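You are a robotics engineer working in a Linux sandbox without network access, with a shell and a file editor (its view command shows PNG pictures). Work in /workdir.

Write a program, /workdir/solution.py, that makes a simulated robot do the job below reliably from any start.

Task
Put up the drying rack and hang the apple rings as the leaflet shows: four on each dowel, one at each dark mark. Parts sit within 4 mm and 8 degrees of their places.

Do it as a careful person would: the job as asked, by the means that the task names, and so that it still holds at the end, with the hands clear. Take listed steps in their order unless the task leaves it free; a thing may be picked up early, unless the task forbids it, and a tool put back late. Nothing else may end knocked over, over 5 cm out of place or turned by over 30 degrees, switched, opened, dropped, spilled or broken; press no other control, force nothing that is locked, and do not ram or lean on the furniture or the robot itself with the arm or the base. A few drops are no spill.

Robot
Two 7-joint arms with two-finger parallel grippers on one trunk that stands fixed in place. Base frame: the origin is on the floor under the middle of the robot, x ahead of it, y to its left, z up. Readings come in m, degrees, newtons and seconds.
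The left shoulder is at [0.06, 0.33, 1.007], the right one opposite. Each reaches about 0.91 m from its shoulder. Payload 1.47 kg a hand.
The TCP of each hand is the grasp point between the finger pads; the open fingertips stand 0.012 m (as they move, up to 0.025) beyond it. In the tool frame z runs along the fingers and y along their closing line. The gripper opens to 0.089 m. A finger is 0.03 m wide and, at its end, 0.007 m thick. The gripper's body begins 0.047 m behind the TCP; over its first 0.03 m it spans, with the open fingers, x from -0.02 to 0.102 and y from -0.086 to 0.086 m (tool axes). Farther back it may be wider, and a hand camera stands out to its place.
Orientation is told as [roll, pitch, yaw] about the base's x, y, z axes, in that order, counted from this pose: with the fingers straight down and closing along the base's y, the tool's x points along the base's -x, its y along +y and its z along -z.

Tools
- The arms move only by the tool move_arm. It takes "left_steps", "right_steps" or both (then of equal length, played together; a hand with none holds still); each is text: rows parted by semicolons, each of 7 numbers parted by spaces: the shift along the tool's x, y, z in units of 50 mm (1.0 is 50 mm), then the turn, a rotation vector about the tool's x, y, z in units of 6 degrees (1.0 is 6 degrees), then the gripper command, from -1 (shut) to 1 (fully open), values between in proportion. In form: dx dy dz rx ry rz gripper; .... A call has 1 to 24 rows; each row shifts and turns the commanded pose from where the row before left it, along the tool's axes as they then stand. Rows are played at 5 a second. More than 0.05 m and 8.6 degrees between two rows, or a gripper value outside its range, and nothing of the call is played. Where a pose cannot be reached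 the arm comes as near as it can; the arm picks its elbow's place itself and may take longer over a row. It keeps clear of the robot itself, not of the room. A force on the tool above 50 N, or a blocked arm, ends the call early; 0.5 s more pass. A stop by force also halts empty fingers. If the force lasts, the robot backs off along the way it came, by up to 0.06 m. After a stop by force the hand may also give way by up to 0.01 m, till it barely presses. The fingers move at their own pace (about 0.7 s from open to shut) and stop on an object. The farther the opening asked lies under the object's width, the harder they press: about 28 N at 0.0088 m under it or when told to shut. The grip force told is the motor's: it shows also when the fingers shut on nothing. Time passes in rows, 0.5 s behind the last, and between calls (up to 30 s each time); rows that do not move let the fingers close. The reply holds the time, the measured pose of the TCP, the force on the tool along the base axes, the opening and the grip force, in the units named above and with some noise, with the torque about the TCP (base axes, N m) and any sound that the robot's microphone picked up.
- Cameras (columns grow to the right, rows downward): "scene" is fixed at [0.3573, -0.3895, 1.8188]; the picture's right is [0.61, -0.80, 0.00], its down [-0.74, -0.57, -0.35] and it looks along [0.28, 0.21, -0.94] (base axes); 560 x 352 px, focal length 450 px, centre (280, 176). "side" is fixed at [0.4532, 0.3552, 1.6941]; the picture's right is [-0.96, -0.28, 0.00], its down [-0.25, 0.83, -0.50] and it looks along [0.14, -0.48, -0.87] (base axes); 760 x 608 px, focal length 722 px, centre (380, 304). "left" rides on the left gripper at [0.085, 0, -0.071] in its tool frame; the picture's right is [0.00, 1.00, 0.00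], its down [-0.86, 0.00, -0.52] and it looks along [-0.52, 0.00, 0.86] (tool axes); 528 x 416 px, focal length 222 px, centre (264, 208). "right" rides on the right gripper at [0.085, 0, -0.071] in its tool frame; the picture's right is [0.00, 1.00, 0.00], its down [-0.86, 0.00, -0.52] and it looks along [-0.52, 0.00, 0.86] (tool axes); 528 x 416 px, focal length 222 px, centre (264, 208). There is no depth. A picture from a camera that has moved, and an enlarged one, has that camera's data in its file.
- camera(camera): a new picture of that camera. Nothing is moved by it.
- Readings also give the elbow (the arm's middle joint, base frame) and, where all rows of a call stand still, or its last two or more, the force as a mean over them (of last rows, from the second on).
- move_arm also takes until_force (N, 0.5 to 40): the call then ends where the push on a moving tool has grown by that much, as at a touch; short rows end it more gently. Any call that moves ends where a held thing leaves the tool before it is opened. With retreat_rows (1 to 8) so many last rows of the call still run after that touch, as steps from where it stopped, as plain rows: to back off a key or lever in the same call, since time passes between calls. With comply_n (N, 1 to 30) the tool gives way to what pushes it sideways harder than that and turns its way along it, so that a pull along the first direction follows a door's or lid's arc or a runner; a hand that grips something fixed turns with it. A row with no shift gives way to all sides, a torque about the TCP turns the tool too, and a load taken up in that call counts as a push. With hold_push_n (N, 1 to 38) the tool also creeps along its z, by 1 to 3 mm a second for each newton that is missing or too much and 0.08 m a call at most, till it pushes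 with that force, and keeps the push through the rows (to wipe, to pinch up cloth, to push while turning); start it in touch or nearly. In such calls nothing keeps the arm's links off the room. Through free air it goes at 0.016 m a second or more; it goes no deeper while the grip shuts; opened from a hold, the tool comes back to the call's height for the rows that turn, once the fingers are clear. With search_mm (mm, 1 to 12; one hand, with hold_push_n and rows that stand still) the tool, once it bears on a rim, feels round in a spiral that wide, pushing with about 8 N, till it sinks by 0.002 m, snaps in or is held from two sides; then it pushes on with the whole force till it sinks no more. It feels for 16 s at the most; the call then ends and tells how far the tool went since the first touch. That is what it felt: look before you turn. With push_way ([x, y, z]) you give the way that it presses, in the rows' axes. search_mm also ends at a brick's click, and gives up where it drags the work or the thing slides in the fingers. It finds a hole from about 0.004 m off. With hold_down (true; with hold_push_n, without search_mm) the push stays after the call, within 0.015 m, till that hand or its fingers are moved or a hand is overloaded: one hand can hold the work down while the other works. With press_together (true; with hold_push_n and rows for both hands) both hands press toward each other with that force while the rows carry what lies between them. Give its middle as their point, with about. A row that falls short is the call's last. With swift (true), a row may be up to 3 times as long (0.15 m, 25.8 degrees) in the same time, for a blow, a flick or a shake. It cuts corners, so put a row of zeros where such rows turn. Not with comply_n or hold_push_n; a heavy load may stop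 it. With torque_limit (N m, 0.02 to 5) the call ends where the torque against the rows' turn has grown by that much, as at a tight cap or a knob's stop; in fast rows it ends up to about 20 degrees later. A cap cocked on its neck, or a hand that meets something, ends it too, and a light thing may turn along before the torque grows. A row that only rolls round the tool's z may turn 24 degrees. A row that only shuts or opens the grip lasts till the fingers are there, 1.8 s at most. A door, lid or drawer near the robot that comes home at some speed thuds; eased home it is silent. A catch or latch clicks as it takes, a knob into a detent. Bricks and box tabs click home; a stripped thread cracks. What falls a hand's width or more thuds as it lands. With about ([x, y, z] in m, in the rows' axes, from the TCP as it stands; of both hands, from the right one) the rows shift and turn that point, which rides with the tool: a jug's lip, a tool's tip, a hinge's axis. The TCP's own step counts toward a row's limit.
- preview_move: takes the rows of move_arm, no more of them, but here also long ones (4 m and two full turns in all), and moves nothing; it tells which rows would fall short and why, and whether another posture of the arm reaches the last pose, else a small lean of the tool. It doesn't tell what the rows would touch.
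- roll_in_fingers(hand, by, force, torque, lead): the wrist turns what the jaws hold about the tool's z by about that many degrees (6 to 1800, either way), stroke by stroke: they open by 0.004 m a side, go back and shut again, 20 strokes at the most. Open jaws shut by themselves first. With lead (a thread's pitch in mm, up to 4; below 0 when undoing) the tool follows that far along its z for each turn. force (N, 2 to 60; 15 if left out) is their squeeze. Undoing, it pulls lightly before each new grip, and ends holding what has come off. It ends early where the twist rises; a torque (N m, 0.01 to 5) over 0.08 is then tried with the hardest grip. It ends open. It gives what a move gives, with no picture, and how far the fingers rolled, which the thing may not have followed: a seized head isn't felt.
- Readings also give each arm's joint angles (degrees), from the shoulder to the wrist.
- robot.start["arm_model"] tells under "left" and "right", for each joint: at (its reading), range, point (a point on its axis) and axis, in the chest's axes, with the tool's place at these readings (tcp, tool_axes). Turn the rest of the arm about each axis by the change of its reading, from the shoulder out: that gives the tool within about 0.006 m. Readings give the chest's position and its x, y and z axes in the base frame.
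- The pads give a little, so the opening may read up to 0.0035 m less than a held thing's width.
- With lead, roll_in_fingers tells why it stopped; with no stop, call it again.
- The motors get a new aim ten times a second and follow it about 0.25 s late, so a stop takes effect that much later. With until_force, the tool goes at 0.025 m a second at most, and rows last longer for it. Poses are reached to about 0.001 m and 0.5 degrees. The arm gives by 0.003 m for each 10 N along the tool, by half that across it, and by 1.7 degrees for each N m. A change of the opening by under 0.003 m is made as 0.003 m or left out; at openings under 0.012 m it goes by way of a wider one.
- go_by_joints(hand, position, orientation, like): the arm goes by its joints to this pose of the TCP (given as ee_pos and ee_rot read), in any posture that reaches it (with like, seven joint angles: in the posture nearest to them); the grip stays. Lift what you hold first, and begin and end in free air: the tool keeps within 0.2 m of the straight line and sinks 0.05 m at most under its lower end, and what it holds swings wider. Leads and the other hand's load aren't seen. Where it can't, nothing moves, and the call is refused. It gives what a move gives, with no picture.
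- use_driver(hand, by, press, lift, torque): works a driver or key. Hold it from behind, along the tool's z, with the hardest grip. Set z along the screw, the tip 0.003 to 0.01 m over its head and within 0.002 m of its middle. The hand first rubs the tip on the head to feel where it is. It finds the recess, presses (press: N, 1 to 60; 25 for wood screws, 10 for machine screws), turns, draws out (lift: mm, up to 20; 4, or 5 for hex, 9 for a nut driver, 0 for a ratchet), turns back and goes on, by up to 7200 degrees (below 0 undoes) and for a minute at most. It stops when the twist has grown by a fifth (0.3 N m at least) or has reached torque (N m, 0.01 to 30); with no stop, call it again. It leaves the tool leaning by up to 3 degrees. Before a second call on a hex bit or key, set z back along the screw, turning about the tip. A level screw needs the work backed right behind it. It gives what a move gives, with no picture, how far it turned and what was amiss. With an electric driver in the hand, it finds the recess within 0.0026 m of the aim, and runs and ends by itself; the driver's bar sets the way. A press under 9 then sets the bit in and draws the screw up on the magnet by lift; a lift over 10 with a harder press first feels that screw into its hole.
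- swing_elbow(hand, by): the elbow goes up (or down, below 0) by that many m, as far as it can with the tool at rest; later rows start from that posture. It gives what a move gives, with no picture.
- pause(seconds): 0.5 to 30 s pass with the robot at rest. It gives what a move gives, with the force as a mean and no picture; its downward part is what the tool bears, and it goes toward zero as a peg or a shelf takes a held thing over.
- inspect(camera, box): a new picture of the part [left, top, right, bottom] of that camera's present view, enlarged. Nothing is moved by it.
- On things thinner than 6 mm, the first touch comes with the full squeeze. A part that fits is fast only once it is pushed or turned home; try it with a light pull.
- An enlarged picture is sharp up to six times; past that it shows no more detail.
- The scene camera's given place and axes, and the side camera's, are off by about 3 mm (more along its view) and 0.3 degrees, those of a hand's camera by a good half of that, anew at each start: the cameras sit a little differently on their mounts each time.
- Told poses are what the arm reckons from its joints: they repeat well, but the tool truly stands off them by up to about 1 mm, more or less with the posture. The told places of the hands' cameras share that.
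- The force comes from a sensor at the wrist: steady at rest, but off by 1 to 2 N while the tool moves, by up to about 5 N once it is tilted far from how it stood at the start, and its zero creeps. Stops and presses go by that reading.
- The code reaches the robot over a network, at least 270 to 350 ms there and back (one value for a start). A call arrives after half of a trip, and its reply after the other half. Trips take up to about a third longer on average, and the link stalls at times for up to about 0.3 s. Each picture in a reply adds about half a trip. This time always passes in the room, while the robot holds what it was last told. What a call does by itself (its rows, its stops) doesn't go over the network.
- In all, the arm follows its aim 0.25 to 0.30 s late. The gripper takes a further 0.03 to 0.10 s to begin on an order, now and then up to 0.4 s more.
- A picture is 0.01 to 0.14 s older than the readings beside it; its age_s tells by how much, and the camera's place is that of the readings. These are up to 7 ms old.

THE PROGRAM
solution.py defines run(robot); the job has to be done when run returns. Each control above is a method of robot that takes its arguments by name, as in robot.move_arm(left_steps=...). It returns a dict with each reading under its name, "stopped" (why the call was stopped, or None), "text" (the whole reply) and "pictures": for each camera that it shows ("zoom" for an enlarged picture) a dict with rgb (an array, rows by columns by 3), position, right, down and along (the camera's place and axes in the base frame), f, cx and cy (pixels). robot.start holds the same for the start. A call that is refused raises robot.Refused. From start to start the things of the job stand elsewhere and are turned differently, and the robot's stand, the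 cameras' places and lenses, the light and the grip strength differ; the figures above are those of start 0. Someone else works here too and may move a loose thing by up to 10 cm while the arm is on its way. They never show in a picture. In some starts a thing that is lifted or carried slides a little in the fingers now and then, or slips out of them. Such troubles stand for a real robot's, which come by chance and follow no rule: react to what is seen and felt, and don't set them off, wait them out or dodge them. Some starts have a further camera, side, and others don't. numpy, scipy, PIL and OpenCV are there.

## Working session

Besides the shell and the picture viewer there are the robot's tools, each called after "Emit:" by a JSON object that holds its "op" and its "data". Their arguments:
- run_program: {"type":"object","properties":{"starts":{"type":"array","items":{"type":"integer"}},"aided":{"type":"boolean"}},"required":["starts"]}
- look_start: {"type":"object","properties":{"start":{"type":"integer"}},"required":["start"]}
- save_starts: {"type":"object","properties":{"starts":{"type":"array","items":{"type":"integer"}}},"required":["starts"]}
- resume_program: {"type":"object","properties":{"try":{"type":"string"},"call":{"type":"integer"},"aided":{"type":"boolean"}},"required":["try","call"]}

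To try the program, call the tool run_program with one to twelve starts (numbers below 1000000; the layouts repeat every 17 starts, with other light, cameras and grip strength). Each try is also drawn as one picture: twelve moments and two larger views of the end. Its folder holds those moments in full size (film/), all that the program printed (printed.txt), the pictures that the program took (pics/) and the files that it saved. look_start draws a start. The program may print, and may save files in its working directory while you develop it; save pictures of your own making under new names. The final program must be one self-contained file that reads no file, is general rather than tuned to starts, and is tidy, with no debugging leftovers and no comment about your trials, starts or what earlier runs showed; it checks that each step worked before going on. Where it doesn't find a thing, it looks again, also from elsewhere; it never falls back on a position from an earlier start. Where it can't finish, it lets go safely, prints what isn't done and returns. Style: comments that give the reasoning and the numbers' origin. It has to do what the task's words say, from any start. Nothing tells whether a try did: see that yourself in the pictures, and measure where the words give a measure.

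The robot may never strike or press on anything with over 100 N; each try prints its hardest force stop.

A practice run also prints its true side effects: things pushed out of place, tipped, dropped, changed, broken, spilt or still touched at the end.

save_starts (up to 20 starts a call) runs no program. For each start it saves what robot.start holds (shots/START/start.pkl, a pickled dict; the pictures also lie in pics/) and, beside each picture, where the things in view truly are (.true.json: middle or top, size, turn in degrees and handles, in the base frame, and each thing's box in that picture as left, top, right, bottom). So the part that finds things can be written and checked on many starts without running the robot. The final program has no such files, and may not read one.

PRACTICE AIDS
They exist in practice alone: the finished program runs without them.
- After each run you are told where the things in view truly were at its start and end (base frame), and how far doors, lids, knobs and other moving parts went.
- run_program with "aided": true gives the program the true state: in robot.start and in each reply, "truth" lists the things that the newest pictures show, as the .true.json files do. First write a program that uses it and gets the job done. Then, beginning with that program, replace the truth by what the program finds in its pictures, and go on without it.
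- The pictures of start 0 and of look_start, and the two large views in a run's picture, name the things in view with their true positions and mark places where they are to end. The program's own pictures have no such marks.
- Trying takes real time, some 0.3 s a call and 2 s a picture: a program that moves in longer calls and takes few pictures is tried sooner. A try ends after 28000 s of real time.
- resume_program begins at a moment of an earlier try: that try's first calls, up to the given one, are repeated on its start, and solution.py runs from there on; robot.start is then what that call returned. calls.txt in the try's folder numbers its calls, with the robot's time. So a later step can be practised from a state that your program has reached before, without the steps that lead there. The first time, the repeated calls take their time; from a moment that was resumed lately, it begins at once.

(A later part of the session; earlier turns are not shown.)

Emit:
{"op": "run_program", "data": {"starts": [57,58,59,60,61,62,63,64,65,66], "aided": true}}

```text
start 57: the program ran to its end; ended at 542 s after 334 calls; force stops 0; side effects: none; picture: runs/028_start57/film.png
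truly, at the start (base frame, m): drying rack base middle [0.724, -0.144, 0.76], turned -86.0 degrees; forked post middle [0.525, 0.143, 0.793], turned -99.0 degrees; forked post middle [0.545, 0.069, 0.793], turned -92.0 degrees; forked post middle [0.526, -0.342, 0.793], turned -92.0 degrees; forked post middle [0.53, -0.422, 0.793], turned -96.0 degrees; wooden dowel middle [0.531, -0.133, 0.768], turned -90.0 degrees; apple ring middle [0.635, 0.185, 0.76], turned -24.0 degrees; apple ring middle [0.638, 0.092, 0.76], turned -61.0 degrees; apple ring middle [0.811, 0.194, 0.759], turned -144.0 degrees; apple ring middle [0.781, 0.087, 0.76], turned 137.0 degrees; wooden dowel middle [0.575, -0.133, 0.768], turned -90.0 degrees; apple ring middle [0.684, -0.425, 0.76], turned -169.0 degrees; apple ring middle [0.696, -0.526, 0.758], turned 32.0 degrees; apple ring middle [0.74, -0.349, 0.76], turned -72.0 degrees; apple ring middle [0.808, -0.437, 0.76], turned 75.0 degrees; white tart box right lid wing middle [0.572, 0.506, 0.751], turned to 0.0 degrees (shut 90.0, open 0.0)
truly, at the end (base frame, m): drying rack base middle [0.725, -0.147, 0.76], turned -86.0 degrees; forked post middle [0.68, -0.045, 0.798], turned -86.0 degrees; forked post middle [0.756, -0.04, 0.798], turned -86.0 degrees; forked post middle [0.77, -0.249, 0.798], turned -86.0 degrees; forked post middle [0.694, -0.255, 0.798], turned -86.0 degrees; wooden dowel middle [0.531, -0.133, 0.768], turned -90.0 degrees; apple ring middle [0.762, -0.139, 0.827], turned 3.0 degrees; apple ring middle [0.768, -0.226, 0.827], turned -8.0 degrees; apple ring middle [0.759, -0.096, 0.827], turned 2.0 degrees; apple ring middle [0.764, -0.183, 0.827], turned 178.0 degrees; wooden dowel middle [0.763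, -0.159, 0.833], turned -86.0 degrees; apple ring middle [0.684, -0.425, 0.76], turned -169.0 degrees; apple ring middle [0.696, -0.526, 0.758], turned 32.0 degrees; apple ring middle [0.74, -0.349, 0.76], turned -72.0 degrees; apple ring middle [0.808, -0.437, 0.76], turned 75.0 degrees; small blue board middle [0.711, -0.405, 0.753], turned -72.0 degrees
truly, parts that move: white tart box right lid wing turns from 90 (shut) to 0 (open) degrees: 0 at the start, 0 to 0 on the way, 0 at the end; white tart box lid flap turns from 90 (shut) to 0 (open) degrees: 0 at the start, 0 to 0 on the way, 0 at the end
the right hand has no free way @ step work_on_row present travel
  518 TROUBLE the right hand has no free way @ step work_on_row present travel
  518 TROUBLE the right hand has no free way @ finish attempt present travel
not done: the far dowel is not in its forks; the near dowel is not in its forks

start 58: the program ran to its end; ended at 527 s after 327 calls; force stops 0; side effects: none; picture: runs/028_start58/film.png
truly, at the start (base frame, m): drying rack base middle [0.723, -0.147, 0.76], turned -88.0 degrees; forked post middle [0.521, 0.075, 0.793], turned -85.0 degrees; forked post middle [0.562, 0.027, 0.793], turned -72.0 degrees; forked post middle [0.545, -0.313, 0.793], turned -107.0 degrees; forked post middle [0.536, -0.436, 0.793], turned -103.0 degrees; wooden dowel middle [0.556, -0.156, 0.768], turned -96.0 degrees; apple ring middle [0.637, 0.154, 0.76], turned 12.0 degrees; apple ring middle [0.648, 0.063, 0.76], turned 4.0 degrees; apple ring middle [0.716, 0.185, 0.76], turned -10.0 degrees; apple ring middle [0.775, 0.073, 0.76], turned 82.0 degrees; wooden dowel middle [0.6, -0.161, 0.768], turned -96.0 degrees;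 apple ring middle [0.643, -0.37, 0.76], turned 106.0 degrees; apple ring middle [0.624, -0.496, 0.76], turned 135.0 degrees; apple ring middle [0.76, -0.39, 0.76], turned -22.0 degrees; apple ring middle [0.78, -0.528, 0.759], turned 135.0 degrees; white tart box right lid wing middle [0.572, 0.506, 0.751], turned to 0.0 degrees (shut 90.0, open 0.0)
truly, at the end (base frame, m): drying rack base middle [0.723, -0.148, 0.76], turned -89.0 degrees; forked post middle [0.683, -0.043, 0.798], turned -89.0 degrees; forked post middle [0.759, -0.043, 0.799], turned -89.0 degrees; forked post middle [0.764, -0.252, 0.798], turned -90.0 degrees; forked post middle [0.688, -0.253, 0.798], turned -89.0 degrees; wooden dowel middle [0.556, -0.156, 0.768], turned -97.0 degrees; apple ring middle [0.761, -0.099, 0.827], turned 2.0 degrees; apple ring middle [0.763, -0.184, 0.827], turned 3.0 degrees; apple ring middle [0.761, -0.141, 0.827], turned 1.0 degrees; apple ring middle [0.763, -0.226, 0.827], turned -179.0 degrees; wooden dowel middle [0.762, -0.161, 0.833], turned -89.0 degrees; apple ring middle [0.643, -0.37, 0.76], turned 106.0 degrees; apple ring middle [0.624, -0.496, 0.76], turned 135.0 degrees; apple ring middle [0.76, -0.39, 0.76], turned -22.0 degrees; apple ring middle [0.78, -0.528, 0.759], turned 135.0 degrees; small blue board middle [0.693, -0.437, 0.753], turned -85.0 degrees
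truly, parts that move: white tart box right lid wing turns from 90 (shut) to 0 (open) degrees: 0 at the start, 0 to 0 on the way, 0 at the end; white tart box lid flap turns from 90 (shut) to 0 (open) degrees: 0 at the start, 0 to 0 on the way, 0 at the end
n_row present travel
  483 TROUBLE the right hand has no free way @ step work_on_row present travel
  503 TROUBLE the right hand has no free way @ step work_on_row present travel
  503 TROUBLE the right hand has no free way @ finish attempt present travel
not done: the near dowel is not in its forks

start 59: the program ran to its end; ended at 802 s after 450 calls; force stops 0; side effects: none; picture: runs/028_start59/film.png
truly, at the start (base frame, m): drying rack base middle [0.717, -0.043, 0.76], turned -86.0 degrees; forked post middle [0.523, 0.173, 0.793], turned -82.0 degrees; forked post middle [0.576, 0.131, 0.793], turned -69.0 degrees; forked post middle [0.555, -0.203, 0.793], turned -75.0 degrees; forked post middle [0.586, -0.376, 0.793], turned -113.0 degrees; wooden dowel middle [0.543, -0.036, 0.768], turned -101.0 degrees; apple ring middle [0.63, 0.235, 0.76], turned -179.0 degrees; apple ring middle [0.64, 0.158, 0.76], turned -100.0 degrees; apple ring middle [0.764, 0.251, 0.76], turned -87.0 degrees; apple ring middle [0.769, 0.162, 0.76], turned -87.0 degrees; wooden dowel middle [0.586, -0.044, 0.768], turned -101.0 degrees; apple ring middle [0.622, -0.265, 0.759], turned 94.0 degrees; apple ring middle [0.639, -0.461, 0.754], turned 70.0 degrees; apple ring middle [0.788, -0.237, 0.76], turned 29.0 degrees; apple ring middle [0.74, -0.46, 0.754], turned 165.0 degrees; dowel rest middle [0.564, -0.04, 0.759], turned -101.0 degrees
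truly, at the end (base frame, m): drying rack base middle [0.717, -0.043, 0.76], turned -86.0 degrees; forked post middle [0.672, 0.059, 0.798], turned -86.0 degrees; forked post middle [0.748, 0.064, 0.798], turned -86.0 degrees; forked post middle [0.762, -0.145, 0.798], turned -86.0 degrees; forked post middle [0.687, -0.15, 0.798], turned -87.0 degrees; wooden dowel middle [0.679, -0.046, 0.833], turned -86.0 degrees; apple ring middle [0.749, 0.024, 0.827], turned 3.0 degrees; apple ring middle [0.756, -0.06, 0.827], turned 4.0 degrees; apple ring middle [0.753, -0.018, 0.827], turned 4.0 degrees; apple ring middle [0.76, -0.103, 0.827], turned 2.0 degrees; wooden dowel middle [0.754, -0.039, 0.833], turned -86.0 degrees; apple ring middle [0.677, -0.025, 0.827], turned 6.0 degrees; apple ring middle [0.684, -0.108, 0.827], turned 4.0 degrees; apple ring middle [0.675, 0.017, 0.827], turned 4.0 degrees; apple ring middle [0.68, -0.066, 0.827], turned -176.0 degrees; small blue board middle [0.717, -0.3, 0.753], turned -90.0 degrees

start 60: the program ran to its end; ended at 714 s after 424 calls; force stops 0; side effects: none; picture: runs/028_start60/film.png
truly, at the start (base frame, m): drying rack base middle [0.717, -0.038, 0.76], turned -88.0 degrees; forked post middle [0.586, 0.186, 0.793], turned -68.0 degrees; forked post middle [0.536, 0.081, 0.793], turned -77.0 degrees; forked post middle [0.553, -0.27, 0.793], turned -76.0 degrees; forked post middle [0.553, -0.345, 0.793], turned -82.0 degrees; wooden dowel middle [0.551, -0.095, 0.768], turned -79.0 degrees; apple ring middle [0.581, 0.335, 0.754], turned -66.0 degrees; apple ring middle [0.664, 0.181, 0.76], turned -88.0 degrees; apple ring middle [0.733, 0.317, 0.76], turned -103.0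 degrees; apple ring middle [0.753, 0.185, 0.76], turned -88.0 degrees; wooden dowel middle [0.594, -0.087, 0.768], turned -79.0 degrees; apple ring middle [0.646, -0.295, 0.76], turned -83.0 degrees; apple ring middle [0.624, -0.422, 0.76], turned 154.0 degrees; apple ring middle [0.734, -0.284, 0.76], turned -83.0 degrees; apple ring middle [0.893, -0.354, 0.754], turned 161.0 degrees; white tart box right back ear middle [0.562, 0.708, 0.751], turned to 0.0 degrees (shut 90.0, open 0.0)
truly, at the end (base frame, m): drying rack base middle [0.715, -0.04, 0.76], turned -88.0 degrees; forked post middle [0.674, 0.064, 0.798], turned -88.0 degrees; forked post middle [0.75, 0.066, 0.798], turned -88.0 degrees; forked post middle [0.756, -0.144, 0.798], turned -88.0 degrees; forked post middle [0.681, -0.146, 0.798], turned -88.0 degrees; wooden dowel middle [0.677, -0.041, 0.833], turned -88.0 degrees; apple ring middle [0.753, 0.024, 0.827], turned 0.0 degrees; apple ring middle [0.756, -0.102, 0.827], turned 2.0 degrees; apple ring middle [0.754, -0.017, 0.827], turned 1.0 degrees; apple ring middle [0.755, -0.059, 0.827], turned 5.0 degrees; wooden dowel middle [0.754, -0.038, 0.833], turned -88.0 degrees; apple ring middle [0.676, -0.02, 0.827], turned -175.0 degrees; apple ring middle [0.677, -0.062, 0.827], turned 1.0 degrees; apple ring middle [0.676, 0.022, 0.827], turned -178.0 degrees; apple ring middle [0.679, -0.103, 0.827], turned 2.0 degrees; small blue board middle [0.695, -0.334, 0.753], turned -83.0 degrees
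truly, parts that move: white tart box right back ear turns from 90 (shut) to 0 (open) degrees: 0 at the start, 0 to 0 on the way, 0 at the end

start 61: the program ran to its end; ended at 342 s after 224 calls; force stops 0; side effects: none; picture: runs/028_start61/film.png
truly, at the start (base frame, m): drying rack base middle [0.723, -0.157, 0.76], turned -96.0 degrees; forked post middle [0.534, 0.102, 0.793], turned -56.0 degrees; forked post middle [0.542, 0.028, 0.793], turned -82.0 degrees; forked post middle [0.526, -0.375, 0.793], turned -75.0 degrees; forked post middle [0.572, -0.34, 0.793], turned -106.0 degrees; wooden dowel middle [0.534, -0.146, 0.768], turned -86.0 degrees; apple ring middle [0.661, 0.201, 0.759], turned 105.0 degrees; apple ring middle [0.635, 0.099, 0.76], turned -42.0 degrees; apple ring middle [0.803, 0.207, 0.758], turned 51.0 degrees; apple ring middle [0.784, 0.068, 0.76], turned 174.0 degrees; wooden dowel middle [0.578, -0.142, 0.768], turned -86.0 degrees; apple ring middle [0.638, -0.41, 0.76], turned -19.0 degrees; apple ring middle [0.617, -0.537, 0.76], turned 99.0 degrees; apple ring middle [0.739, -0.405, 0.76], turned -93.0 degrees; apple ring middle [0.767, -0.492, 0.76], turned 2.0 degrees; small blue board middle [0.692, -0.447, 0.753], turned -93.0 degrees
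truly, at the end (base frame, m): drying rack base middle [0.723, -0.157, 0.76], turned -96.0 degrees; forked post middle [0.771, -0.056, 0.798], turned -95.0 degrees; forked post middle [0.67, -0.045, 0.813], turned 84.0 degrees; forked post middle [0.526, -0.375, 0.793], turned -75.0 degrees; forked post middle [0.572, -0.34, 0.793], turned -106.0 degrees; wooden dowel middle [0.533, -0.146, 0.768], turned -84.0 degrees; apple ring middle [0.661, 0.201, 0.759], turned 105.0 degrees; apple ring middle [0.635, 0.099, 0.76], turned -42.0 degrees; apple ring middle [0.803, 0.207, 0.758], turned 51.0 degrees; apple ring middle [0.784, 0.068, 0.76], turned 174.0 degrees; wooden dowel middle [0.578, -0.142, 0.768], turned -85.0 degrees; apple ring middle [0.638, -0.41, 0.76], turned -19.0 degrees; apple ring middle [0.617, -0.537, 0.76], turned 99.0 degrees; apple ring middle [0.739, -0.405, 0.76], turned -93.0 degrees; apple ring middle [0.767, -0.492, 0.76], turned 2.0 degrees; small blue board middle [0.708, 0.1, 0.753], turned -93.0 degrees
truly, parts that move: white tart box lid flap turns from 90 (shut) to 0 (open) degrees: 0 at the start, 0 to 0 on the way, 0 at the end
nsert find_base_again
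  327 TROUBLE the base is not where it was @ step set_post insert find_base_again
  327 TROUBLE there is no room to put a part down @ finish attempt set_down
not done: a far post is missing; the far dowel is not in its forks; a near post is missing; a near post is missing; the

start 62: the program ran to its end; ended at 1018 s after 625 calls; force stops 0; side effects: none; picture: runs/028_start62/film.png
truly, at the start (base frame, m): drying rack base middle [0.737, -0.052, 0.76], turned -86.0 degrees; forked post middle [0.562, 0.198, 0.793], turned -51.0 degrees; forked post middle [0.56, 0.14, 0.793], turned -93.0 degrees; forked post middle [0.595, -0.19, 0.793], turned -91.0 degrees; forked post middle [0.533, -0.343, 0.793], turned -121.0 degrees; wooden dowel middle [0.55, -0.019, 0.768], turned -99.0 degrees; apple ring middle [0.66, 0.258, 0.76], turned -94.0 degrees; apple ring middle [0.654, 0.169, 0.76], turned -94.0 degrees; apple ring middle [0.883, 0.264, 0.754], turned -82.0 degrees; apple ring middle [0.747, 0.147, 0.76], turned 151.0 degrees; wooden dowel middle [0.594, -0.026, 0.768], turned -99.0 degrees; apple ring middle [0.639, -0.261, 0.76], turned -147.0 degrees; apple ring middle [0.634, -0.431, 0.754], turned -60.0 degrees; apple ring middle [0.754, -0.24, 0.76], turned 68.0 degrees; apple ring middle [0.777, -0.375, 0.76], turned 83.0 degrees; small blue board middle [0.717, -0.3, 0.753], turned -90.0 degrees
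truly, at the end (base frame, m): drying rack base middle [0.737, -0.05, 0.76], turned -87.0 degrees; forked post middle [0.693, 0.053, 0.798], turned -87.0 degrees; forked post middle [0.769, 0.057, 0.798], turned -87.0 degrees; forked post middle [0.781, -0.153, 0.798], turned -87.0 degrees; forked post middle [0.705, -0.157, 0.798], turned -87.0 degrees; wooden dowel middle [0.699, -0.053, 0.833], turned -87.0 degrees; apple ring middle [0.774, -0.027, 0.827], turned 3.0 degrees; apple ring middle [0.777, -0.069, 0.827], turned 3.0 degrees; apple ring middle [0.771, 0.015, 0.827], turned 3.0 degrees; apple ring middle [0.779, -0.111, 0.827], turned -177.0 degrees; wooden dowel middle [0.775, -0.047, 0.833], turned -87.0 degrees; apple ring middle [0.697, -0.034, 0.827], turned -174.0 degrees; apple ring middle [0.703, -0.117, 0.827], turned -177.0 degrees; apple ring middle [0.695, 0.009, 0.827], turned 3.0 degrees; apple ring middle [0.7, -0.073, 0.827], turned 3.0 degrees; small blue board middle [0.702, 0.211, 0.753], turned -94.0 degrees
something on its way down @ step work_on_row take_ring pick
  813 TROUBLE the hand met something on its way down @ step work_on_row take_ring pick
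  842 TROUBLE the hand met something on its way down @ step work_on_row take_ring pick
  885 TROUBLE the fingers missed @ step work_on_row take_ring pick

start 63: the program ran to its end; ended at 846 s after 493 calls; force stops 0; side effects: none; picture: runs/028_start63/film.png
truly, at the start (base frame, m): drying rack base middle [0.725, -0.156, 0.76], turned -100.0 degrees; forked post middle [0.568, 0.111, 0.793], turned -82.0 degrees; forked post middle [0.54, 0.058, 0.793], turned -95.0 degrees; forked post middle [0.571, -0.296, 0.793], turned -80.0 degrees; forked post middle [0.559, -0.367, 0.793], turned -109.0 degrees; wooden dowel middle [0.55, -0.138, 0.768], turned -92.0 degrees; apple ring middle [0.646, 0.215, 0.76], turned 101.0 degrees; apple ring middle [0.64, 0.127, 0.76], turned 69.0 degrees; apple ring middle [0.809, 0.177, 0.76], turned 43.0 degrees; apple ring middle [0.733, 0.073, 0.76], turned -109.0 degrees; wooden dowel middle [0.594, -0.139, 0.768], turned -92.0 degrees; apple ring middle [0.649, -0.426, 0.76], turned -143.0 degrees; apple ring middle [0.612, -0.516, 0.759], turned 155.0 degrees; apple ring middle [0.905, -0.399, 0.754], turned 115.0 degrees; apple ring middle [0.735, -0.547, 0.758], turned 88.0 degrees; small blue board middle [0.705, 0.13, 0.753], turned -109.0 degrees
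truly, at the end (base frame, m): drying rack base middle [0.724, -0.157, 0.76], turned -100.0 degrees; forked post middle [0.705, -0.048, 0.798], turned -100.0 degrees; forked post middle [0.78, -0.061, 0.798], turned -100.0 degrees; forked post middle [0.742, -0.267, 0.798], turned -100.0 degrees; forked post middle [0.668, -0.253, 0.798], turned -100.0 degrees; wooden dowel middle [0.687, -0.151, 0.833], turned -100.0 degrees; apple ring middle [0.772, -0.104, 0.827], turned 169.0 degrees; apple ring middle [0.764, -0.145, 0.827], turned 170.0 degrees; apple ring middle [0.756, -0.186, 0.827], turned 170.0 degrees; apple ring middle [0.748, -0.226, 0.827], turned -11.0 degrees; wooden dowel middle [0.761, -0.165, 0.833], turned -100.0 degrees; apple ring middle [0.699, -0.089, 0.827], turned 172.0 degrees; apple ring middle [0.69, -0.13, 0.827], turned 171.0 degrees; apple ring middle [0.676, -0.214, 0.827], turned -10.0 degrees; apple ring middle [0.684, -0.173, 0.827], turned -11.0 degrees; small blue board middle [0.708, -0.433, 0.753], turned -95.0 degrees
truly, parts that move: white tart box lid flap turns from 90 (shut) to 0 (open) degrees: 0 at the start, 0 to 0 on the way, 0 at the end

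start 64: the program ran to its end; ended at 792 s after 399 calls; force stops 0; side effects: none; picture: runs/028_start64/film.png
truly, at the start (base frame, m): drying rack base middle [0.716, -0.06, 0.76], turned -87.0 degrees; forked post middle [0.532, 0.208, 0.793], turned -71.0 degrees; forked post middle [0.529, 0.147, 0.793], turned -96.0 degrees; forked post middle [0.592, -0.179, 0.793], turned -100.0 degrees; forked post middle [0.55, -0.332, 0.793], turned -97.0 degrees; wooden dowel middle [0.535, -0.024, 0.768], turned -91.0 degrees; apple ring middle [0.66, 0.274, 0.76], turned -101.0 degrees; apple ring middle [0.668, 0.166, 0.76], turned -124.0 degrees; apple ring middle [0.764, 0.247, 0.76], turned -106.0 degrees; apple ring middle [0.753, 0.134, 0.76], turned -127.0 degrees; wooden dowel middle [0.579, -0.025, 0.768], turned -91.0 degrees; apple ring middle [0.633, -0.244, 0.76], turned -11.0 degrees; apple ring middle [0.634, -0.422, 0.754], turned -30.0 degrees; apple ring middle [0.783, -0.326, 0.76], turned 169.0 degrees; apple ring middle [0.773, -0.454, 0.754], turned -69.0 degrees; dowel rest middle [0.556, -0.024, 0.759], turned -91.0 degrees
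truly, at the end (base frame, m): drying rack base middle [0.716, -0.06, 0.76], turned -88.0 degrees; forked post middle [0.674, 0.044, 0.798], turned -88.0 degrees; forked post middle [0.75, 0.047, 0.798], turned -87.0 degrees; forked post middle [0.759, -0.163, 0.798], turned -87.0 degrees; forked post middle [0.682, -0.166, 0.798], turned -87.0 degrees; wooden dowel middle [0.535, -0.024, 0.768], turned -91.0 degrees; apple ring middle [0.753, -0.093, 0.792], turned -13.0 degrees; apple ring middle [0.756, -0.136, 0.827], turned 2.0 degrees; apple ring middle [0.756, -0.091, 0.783], turned 15.0 degrees; apple ring middle [0.757, -0.091, 0.774], turned 13.0 degrees; wooden dowel middle [0.755, -0.074, 0.833], turned -88.0 degrees; apple ring middle [0.633, -0.244, 0.76], turned -11.0 degrees; apple ring middle [0.634, -0.422, 0.754], turned -30.0 degrees; apple ring middle [0.783, -0.326, 0.76], turned 169.0 degrees; apple ring middle [0.773, -0.454, 0.754], turned -69.0 degrees; small blue board middle [0.709, 0.217, 0.753], turned -106.0 degrees
not be reached @ attempt step work_on_row move_hung_ring
  697 TROUBLE a hung ring cannot be reached @ attempt step work_on_row move_hung_ring
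  762 TROUBLE a hung ring cannot be reached @ attempt step work_on_row move_hung_ring
not done: the far dowel lacks rings; the near dowel is not in its forks

start 65: the program ran to its end; ended at 750 s after 450 calls; force stops 0; side effects: none; picture: runs/028_start65/film.png
truly, at the start (base frame, m): drying rack base middle [0.745, -0.007, 0.76], turned -89.0 degrees; forked post middle [0.546, 0.312, 0.793], turned -109.0 degrees; forked post middle [0.567, 0.242, 0.793], turned -53.0 degrees; forked post middle [0.588, -0.205, 0.793], turned -53.0 degrees; forked post middle [0.558, -0.289, 0.793], turned -68.0 degrees; wooden dowel middle [0.561, 0.006, 0.768], turned -86.0 degrees; apple ring middle [0.612, 0.364, 0.76], turned -172.0 degrees; apple ring middle [0.657, 0.219, 0.76], turned 1.0 degrees; apple ring middle [0.766, 0.327, 0.76], turned 44.0 degrees; apple ring middle [0.765, 0.223, 0.76], turned 104.0 degrees; wooden dowel middle [0.604, 0.009, 0.768], turned -86.0 degrees; apple ring middle [0.69, -0.211, 0.76], turned -99.0 degrees; apple ring middle [0.676, -0.299, 0.76], turned -99.0 degrees; apple ring middle [0.778, -0.225, 0.76], turned -99.0 degrees; apple ring middle [0.775, -0.381, 0.758], turned 112.0 degrees; white tart box right lid wing middle [0.572, 0.656, 0.751], turned to 0.0 degrees (shut 90.0, open 0.0)
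truly, at the end (base frame, m): drying rack base middle [0.745, -0.007, 0.76], turned -89.0 degrees; forked post middle [0.706, 0.097, 0.798], turned -89.0 degrees; forked post middle [0.782, 0.098, 0.798], turned -89.0 degrees; forked post middle [0.784, -0.112, 0.798], turned -89.0 degrees; forked post middle [0.708, -0.113, 0.798], turned -89.0 degrees; wooden dowel middle [0.707, -0.008, 0.833], turned -90.0 degrees; apple ring middle [0.782, 0.058, 0.827], turned -20.0 degrees; apple ring middle [0.783, -0.028, 0.827], turned 43.0 degrees; apple ring middle [0.782, 0.014, 0.827], turned -180.0 degrees; apple ring middle [0.784, -0.069, 0.827], turned -180.0 degrees; wooden dowel middle [0.783, -0.006, 0.833], turned -89.0 degrees; apple ring middle [0.706, 0.014, 0.827], turned -180.0 degrees; apple ring middle [0.706, -0.029, 0.827], turned -180.0 degrees; apple ring middle [0.706, 0.055, 0.827], turned -180.0 degrees; apple ring middle [0.707, -0.071, 0.827], turned 0.0 degrees; small blue board middle [0.693, 0.294, 0.753], turned -89.0 degrees
truly, parts that move: white tart box right lid wing turns from 90 (shut) to 0 (open) degrees: 0 at the start, 0 to 0 on the way, 0 at the end

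start 66: the program ran to its end; ended at 1053 s after 589 calls; force stops 0; side effects: none; picture: runs/028_start66/film.png
truly, at the start (base frame, m): drying rack base middle [0.725, -0.144, 0.76], turned -82.0 degrees; forked post middle [0.571, 0.112, 0.793], turned -69.0 degrees; forked post middle [0.523, 0.043, 0.793], turned -83.0 degrees; forked post middle [0.563, -0.372, 0.793], turned -113.0 degrees; forked post middle [0.555, -0.287, 0.793], turned -99.0 degrees; wooden dowel middle [0.537, -0.121, 0.768], turned -90.0 degrees; apple ring middle [0.658, 0.192, 0.76], turned -58.0 degrees; apple ring middle [0.649, 0.077, 0.76], turned -91.0 degrees; apple ring middle [0.852, 0.191, 0.754], turned 85.0 degrees; apple ring middle [0.745, 0.067, 0.76], turned -2.0 degrees; wooden dowel middle [0.581, -0.121, 0.768], turned -90.0 degrees; apple ring middle [0.658, -0.404, 0.76], turned -1.0 degrees; apple ring middle [0.696, -0.571, 0.754], turned 26.0 degrees; apple ring middle [0.78, -0.351, 0.76], turned -75.0 degrees; apple ring middle [0.869, -0.449, 0.754], turned -71.0 degrees; white tart box right back ear middle [0.562, 0.608, 0.751], turned to 0.0 degrees (shut 90.0, open 0.0)
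truly, at the end (base frame, m): drying rack base middle [0.725, -0.144, 0.76], turned -82.0 degrees; forked post middle [0.673, -0.046, 0.798], turned -82.0 degrees; forked post middle [0.748, -0.035, 0.798], turned -82.0 degrees; forked post middle [0.702, -0.253, 0.798], turned -82.0 degrees; forked post middle [0.777, -0.243, 0.798], turned -82.0 degrees; wooden dowel middle [0.687, -0.15, 0.833], turned -82.0 degrees; apple ring middle [0.761, -0.117, 0.827], turned 8.0 degrees; apple ring middle [0.773, -0.2, 0.827], turned 8.0 degrees; apple ring middle [0.755, -0.077, 0.827], turned -172.0 degrees; apple ring middle [0.767, -0.16, 0.827], turned 8.0 degrees; wooden dowel middle [0.763, -0.139, 0.833], turned -82.0 degrees; apple ring middle [0.687, -0.124, 0.774], turned 125.0 degrees; apple ring middle [0.685, -0.12, 0.792], turned 58.0 degrees; apple ring middle [0.696, -0.212, 0.827], turned -172.0 degrees; apple ring middle [0.694, -0.116, 0.783], turned -175.0 degrees; small blue board middle [0.694, 0.121, 0.753], turned -91.0 degrees
truly, parts that move: white tart box right back ear turns from 90 (shut) to 0 (open) degrees: 0 at the start, 0 to 0 on the way, 0 at the end; white tart box lid flap turns from 90 (shut) to 0 (open) degrees: 0 at the start, 0 to 0 on the way, 0 at the end
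 not hang where it should @ step work_on_row thread look_at_hung_ring
  752 TROUBLE the ring does not hang where it should @ step work_on_row thread look_at_hung_ring
  822 TROUBLE the ring does not hang where it should @ step work_on_row thread look_at_hung_ring
not done: the near dowel lacks rings
```

```bash
cd /workdir; for s in 57 58 59 60 61 62 63 64 65 66; do echo == $s; grep "TROUBLE\|felt\|heard\|leant" runs/028_start$s/log.txt | cut -c1-130 | head -7; done; grep -h -A3 "> insert" runs/028_start*/log.txt | grep "guarded" | cut -c1-90 | head -50 | awk '{print $5,$6,$7,$9,$10,$11}' | tr '\n' ';'
```

```text
== 57
  172   felt [0.8 -0.9 -14.0] stopped in row 2 (right hand): it sank and bears again, or is held from two sides; the commanded pos
  289 TROUBLE the right hand has no free way @ work_on_row thread present travel
  408 TROUBLE the right hand has no free way @ thread look_at_hung_ring present travel
  426 TROUBLE the right hand has no free way @ step work_on_row present travel
  443 TROUBLE the right hand has no free way @ step work_on_row present travel
  461 TROUBLE the right hand has no free way @ step work_on_row present travel
  481 TROUBLE the right hand has no free way @ step work_on_row present travel
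== 58
  137   felt [-0.5 1.2 -13.9] stopped in row 2 (right hand): it sank and bears again, or is held from two sides; the commanded pos
  395 TROUBLE the right hand has no free way @ step work_on_row present travel
  412 TROUBLE the right hand has no free way @ step work_on_row present travel
  430 TROUBLE the right hand has no free way @ step work_on_row present travel
  447 TROUBLE the right hand has no free way @ step work_on_row present travel
  465 TROUBLE the right hand has no free way @ step work_on_row present travel
  483 TROUBLE the right hand has no free way @ step work_on_row present travel
== 59
== 60
  177   felt [-3.3 -4.4 -14.8] stopped in row 2 (right hand): it sank and bears again, or is held from two sides; the commanded po
== 61
   57 TROUBLE the left hand lost what it held @ travel go_low move check
  116 TROUBLE the left hand lost what it held @ travel go_low move check
  205 TROUBLE there is no room to put a part down @ step set_post fetch set_down
  224 TROUBLE the left hand has no free way @ step set_post insert travel
  234 TROUBLE there is no room to put a part down @ attempt recover set_down
  246 TROUBLE there is no room to put a part down @ attempt recover set_down
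  261 TROUBLE the base is not where it was @ step set_post insert find_base_again
== 62
  160 TROUBLE the right hand lost what it held @ travel go_low move check
  218 TROUBLE there is no room to put a part down @ step set_post fetch set_down
  230 TROUBLE there is no room to put a part down @ attempt recover set_down
  242 TROUBLE there is no room to put a part down @ attempt recover set_down
  254 TROUBLE the base is not where it was @ step set_post insert find_base_again
  267 TROUBLE the base is not where it was @ step set_post insert find_base_again
  278 TROUBLE there is no room to put a part down @ attempt recover set_down
== 63
  113   felt [-0.2 -0.7 -13.6] stopped in row 2 (left hand): it sank and bears again, or is held from two sides; the commanded pos
  160   felt [-4.4 -0.3 -14.7] stopped in row 2 (right hand): it sank and bears again, or is held from two sides; the commanded po
== 64
  296 TROUBLE the ring does not hang where it should @ step work_on_row thread look_at_hung_ring
  389 TROUBLE the ring does not hang where it should @ step work_on_row thread look_at_hung_ring
  503 TROUBLE the ring does not hang where it should @ step work_on_row thread look_at_hung_ring
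  575 TROUBLE a hung ring cannot be reached @ attempt step work_on_row move_hung_ring
  638 TROUBLE a hung ring cannot be reached @ attempt step work_on_row move_hung_ring
  697 TROUBLE a hung ring cannot be reached @ attempt step work_on_row move_hung_ring
  762 TROUBLE a hung ring cannot be reached @ attempt step work_on_row move_hung_ring
== 65
== 66
  563 TROUBLE the right hand lost what it held @ take_ring pick move check
  684 TROUBLE the ring does not hang where it should @ step work_on_row thread look_at_hung_ring
  752 TROUBLE the ring does not hang where it should @ step work_on_row thread look_at_hung_ring
  822 TROUBLE the ring does not hang where it should @ step work_on_row thread look_at_hung_ring
[0.1 0.1 -19.2] [0.2 0.2 -7.4];[0.0 -0.5 -19.1] [0.0 0.8 -8.1];[0.5 0.3 -18.3] [-0.0 -0.1 -8.2];[0.1 0.7 -4.8] [-0.0 -0.8 -22.1];[0.3 -0.3 -19.8] [-0.0 0.4 -7.9];[-0.6 -0.2 -19.5] [-0.1 -0.2 -8.4];[0.8 0.2 -4.8] [-0.7 -0.6 -23.1];[0.2 1.0 -19.1] [0.1 -0.3 -7.9];[0.2 -0.5 -18.4] [0.2 0.3 -8.4];[0.5 0.0 -19.6] [-0.1 0.3 -8.7];[0.6 -0.3 -20.0] [-0.4 0.2 -7.3];[0.5 -0.3 -18.2] [-0.3 0.7 -8.4];[-0.2 -1.1 -19.4] [0.4 0.0 -8.0];[-0.2 0.1 -19.2] [-0.1 -0.2 -7.9];[-1.0 0.8 -18.2] [0.7 -0.3 -8.5];[0.0 0.1 -3.6] [-0.3 0.6 -23.2];[-0.3 0.2 -19.0] [0.1 0.1 -8.4];[-0.1 -0.2 -19.5] [0.2 0.1 -7.7];[0.5 0.2 -19.1] [-0.0 -0.2 -8.0];[0.1 0.8 -18.2] [-0.1 0.1 -8.3];[0.4 0.3 -3.5] [-0.4 -0.1 -22.6];[1.3 -0.1 -19.5] [-0.7 -0.3 -7.6];[0.7 0.1 -5.0] [-0.8 0.5 -21.7];[-0.4 0.0 -3.2] [-0.4 0.4 -23.6];[-0.1 -0.2 -18.6] [-0.0 0.1 -8.3];[-0.3 -0.5 -18.5] [0.3 0.1 -8.4];[0.3 0.4 -18.9] [-0.3 -0.1 -8.4];[0.3 -0.2 -19.2] [-0.3 0.3 -7.5];[-0.3 0.1 -19.3] [0.2 0.1 -7.5];[0.5 0.1 -19.8] [-0.2 0.2 -7.9];[0.3 -0.5 -18.9] [-0.0 0.7 -8.1];[-0.8 -0.4 -18.2] [0.1 0.5 -8.0];[0.6 -0.6 -18.6] [-0.5 -0.2 -8.4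];[0.6 0.3 -18.8] [-0.7 -0.1 -8.1];[1.3 -0.1 -19.0] [-0.6 -0.1 -8.3];[0.2 -0.1 -18.5] [0.3 0.2 -8.6];[-0.2 -0.8 -18.9] [0.2 0.4 -8.2];
```

```bash
cd /workdir && wc -l src/*.py && cat build.sh
```

```text
   134 src/a_base.py
   286 src/b_parts.py
   115 src/c_fit.py
    94 src/d_find.py
   213 src/e_world.py
   522 src/f_hand.py
   633 src/g_job.py
   136 src/z_dev.py
  2133 total
#!/bin/bash
cd /workdir
if [ "$1" = final ]; then cat src/[a-y]_*.py > solution.py; else cat src/[a-z]_*.py > solution.py; fi
python -m py_compile solution.py && wc -l solution.py
```

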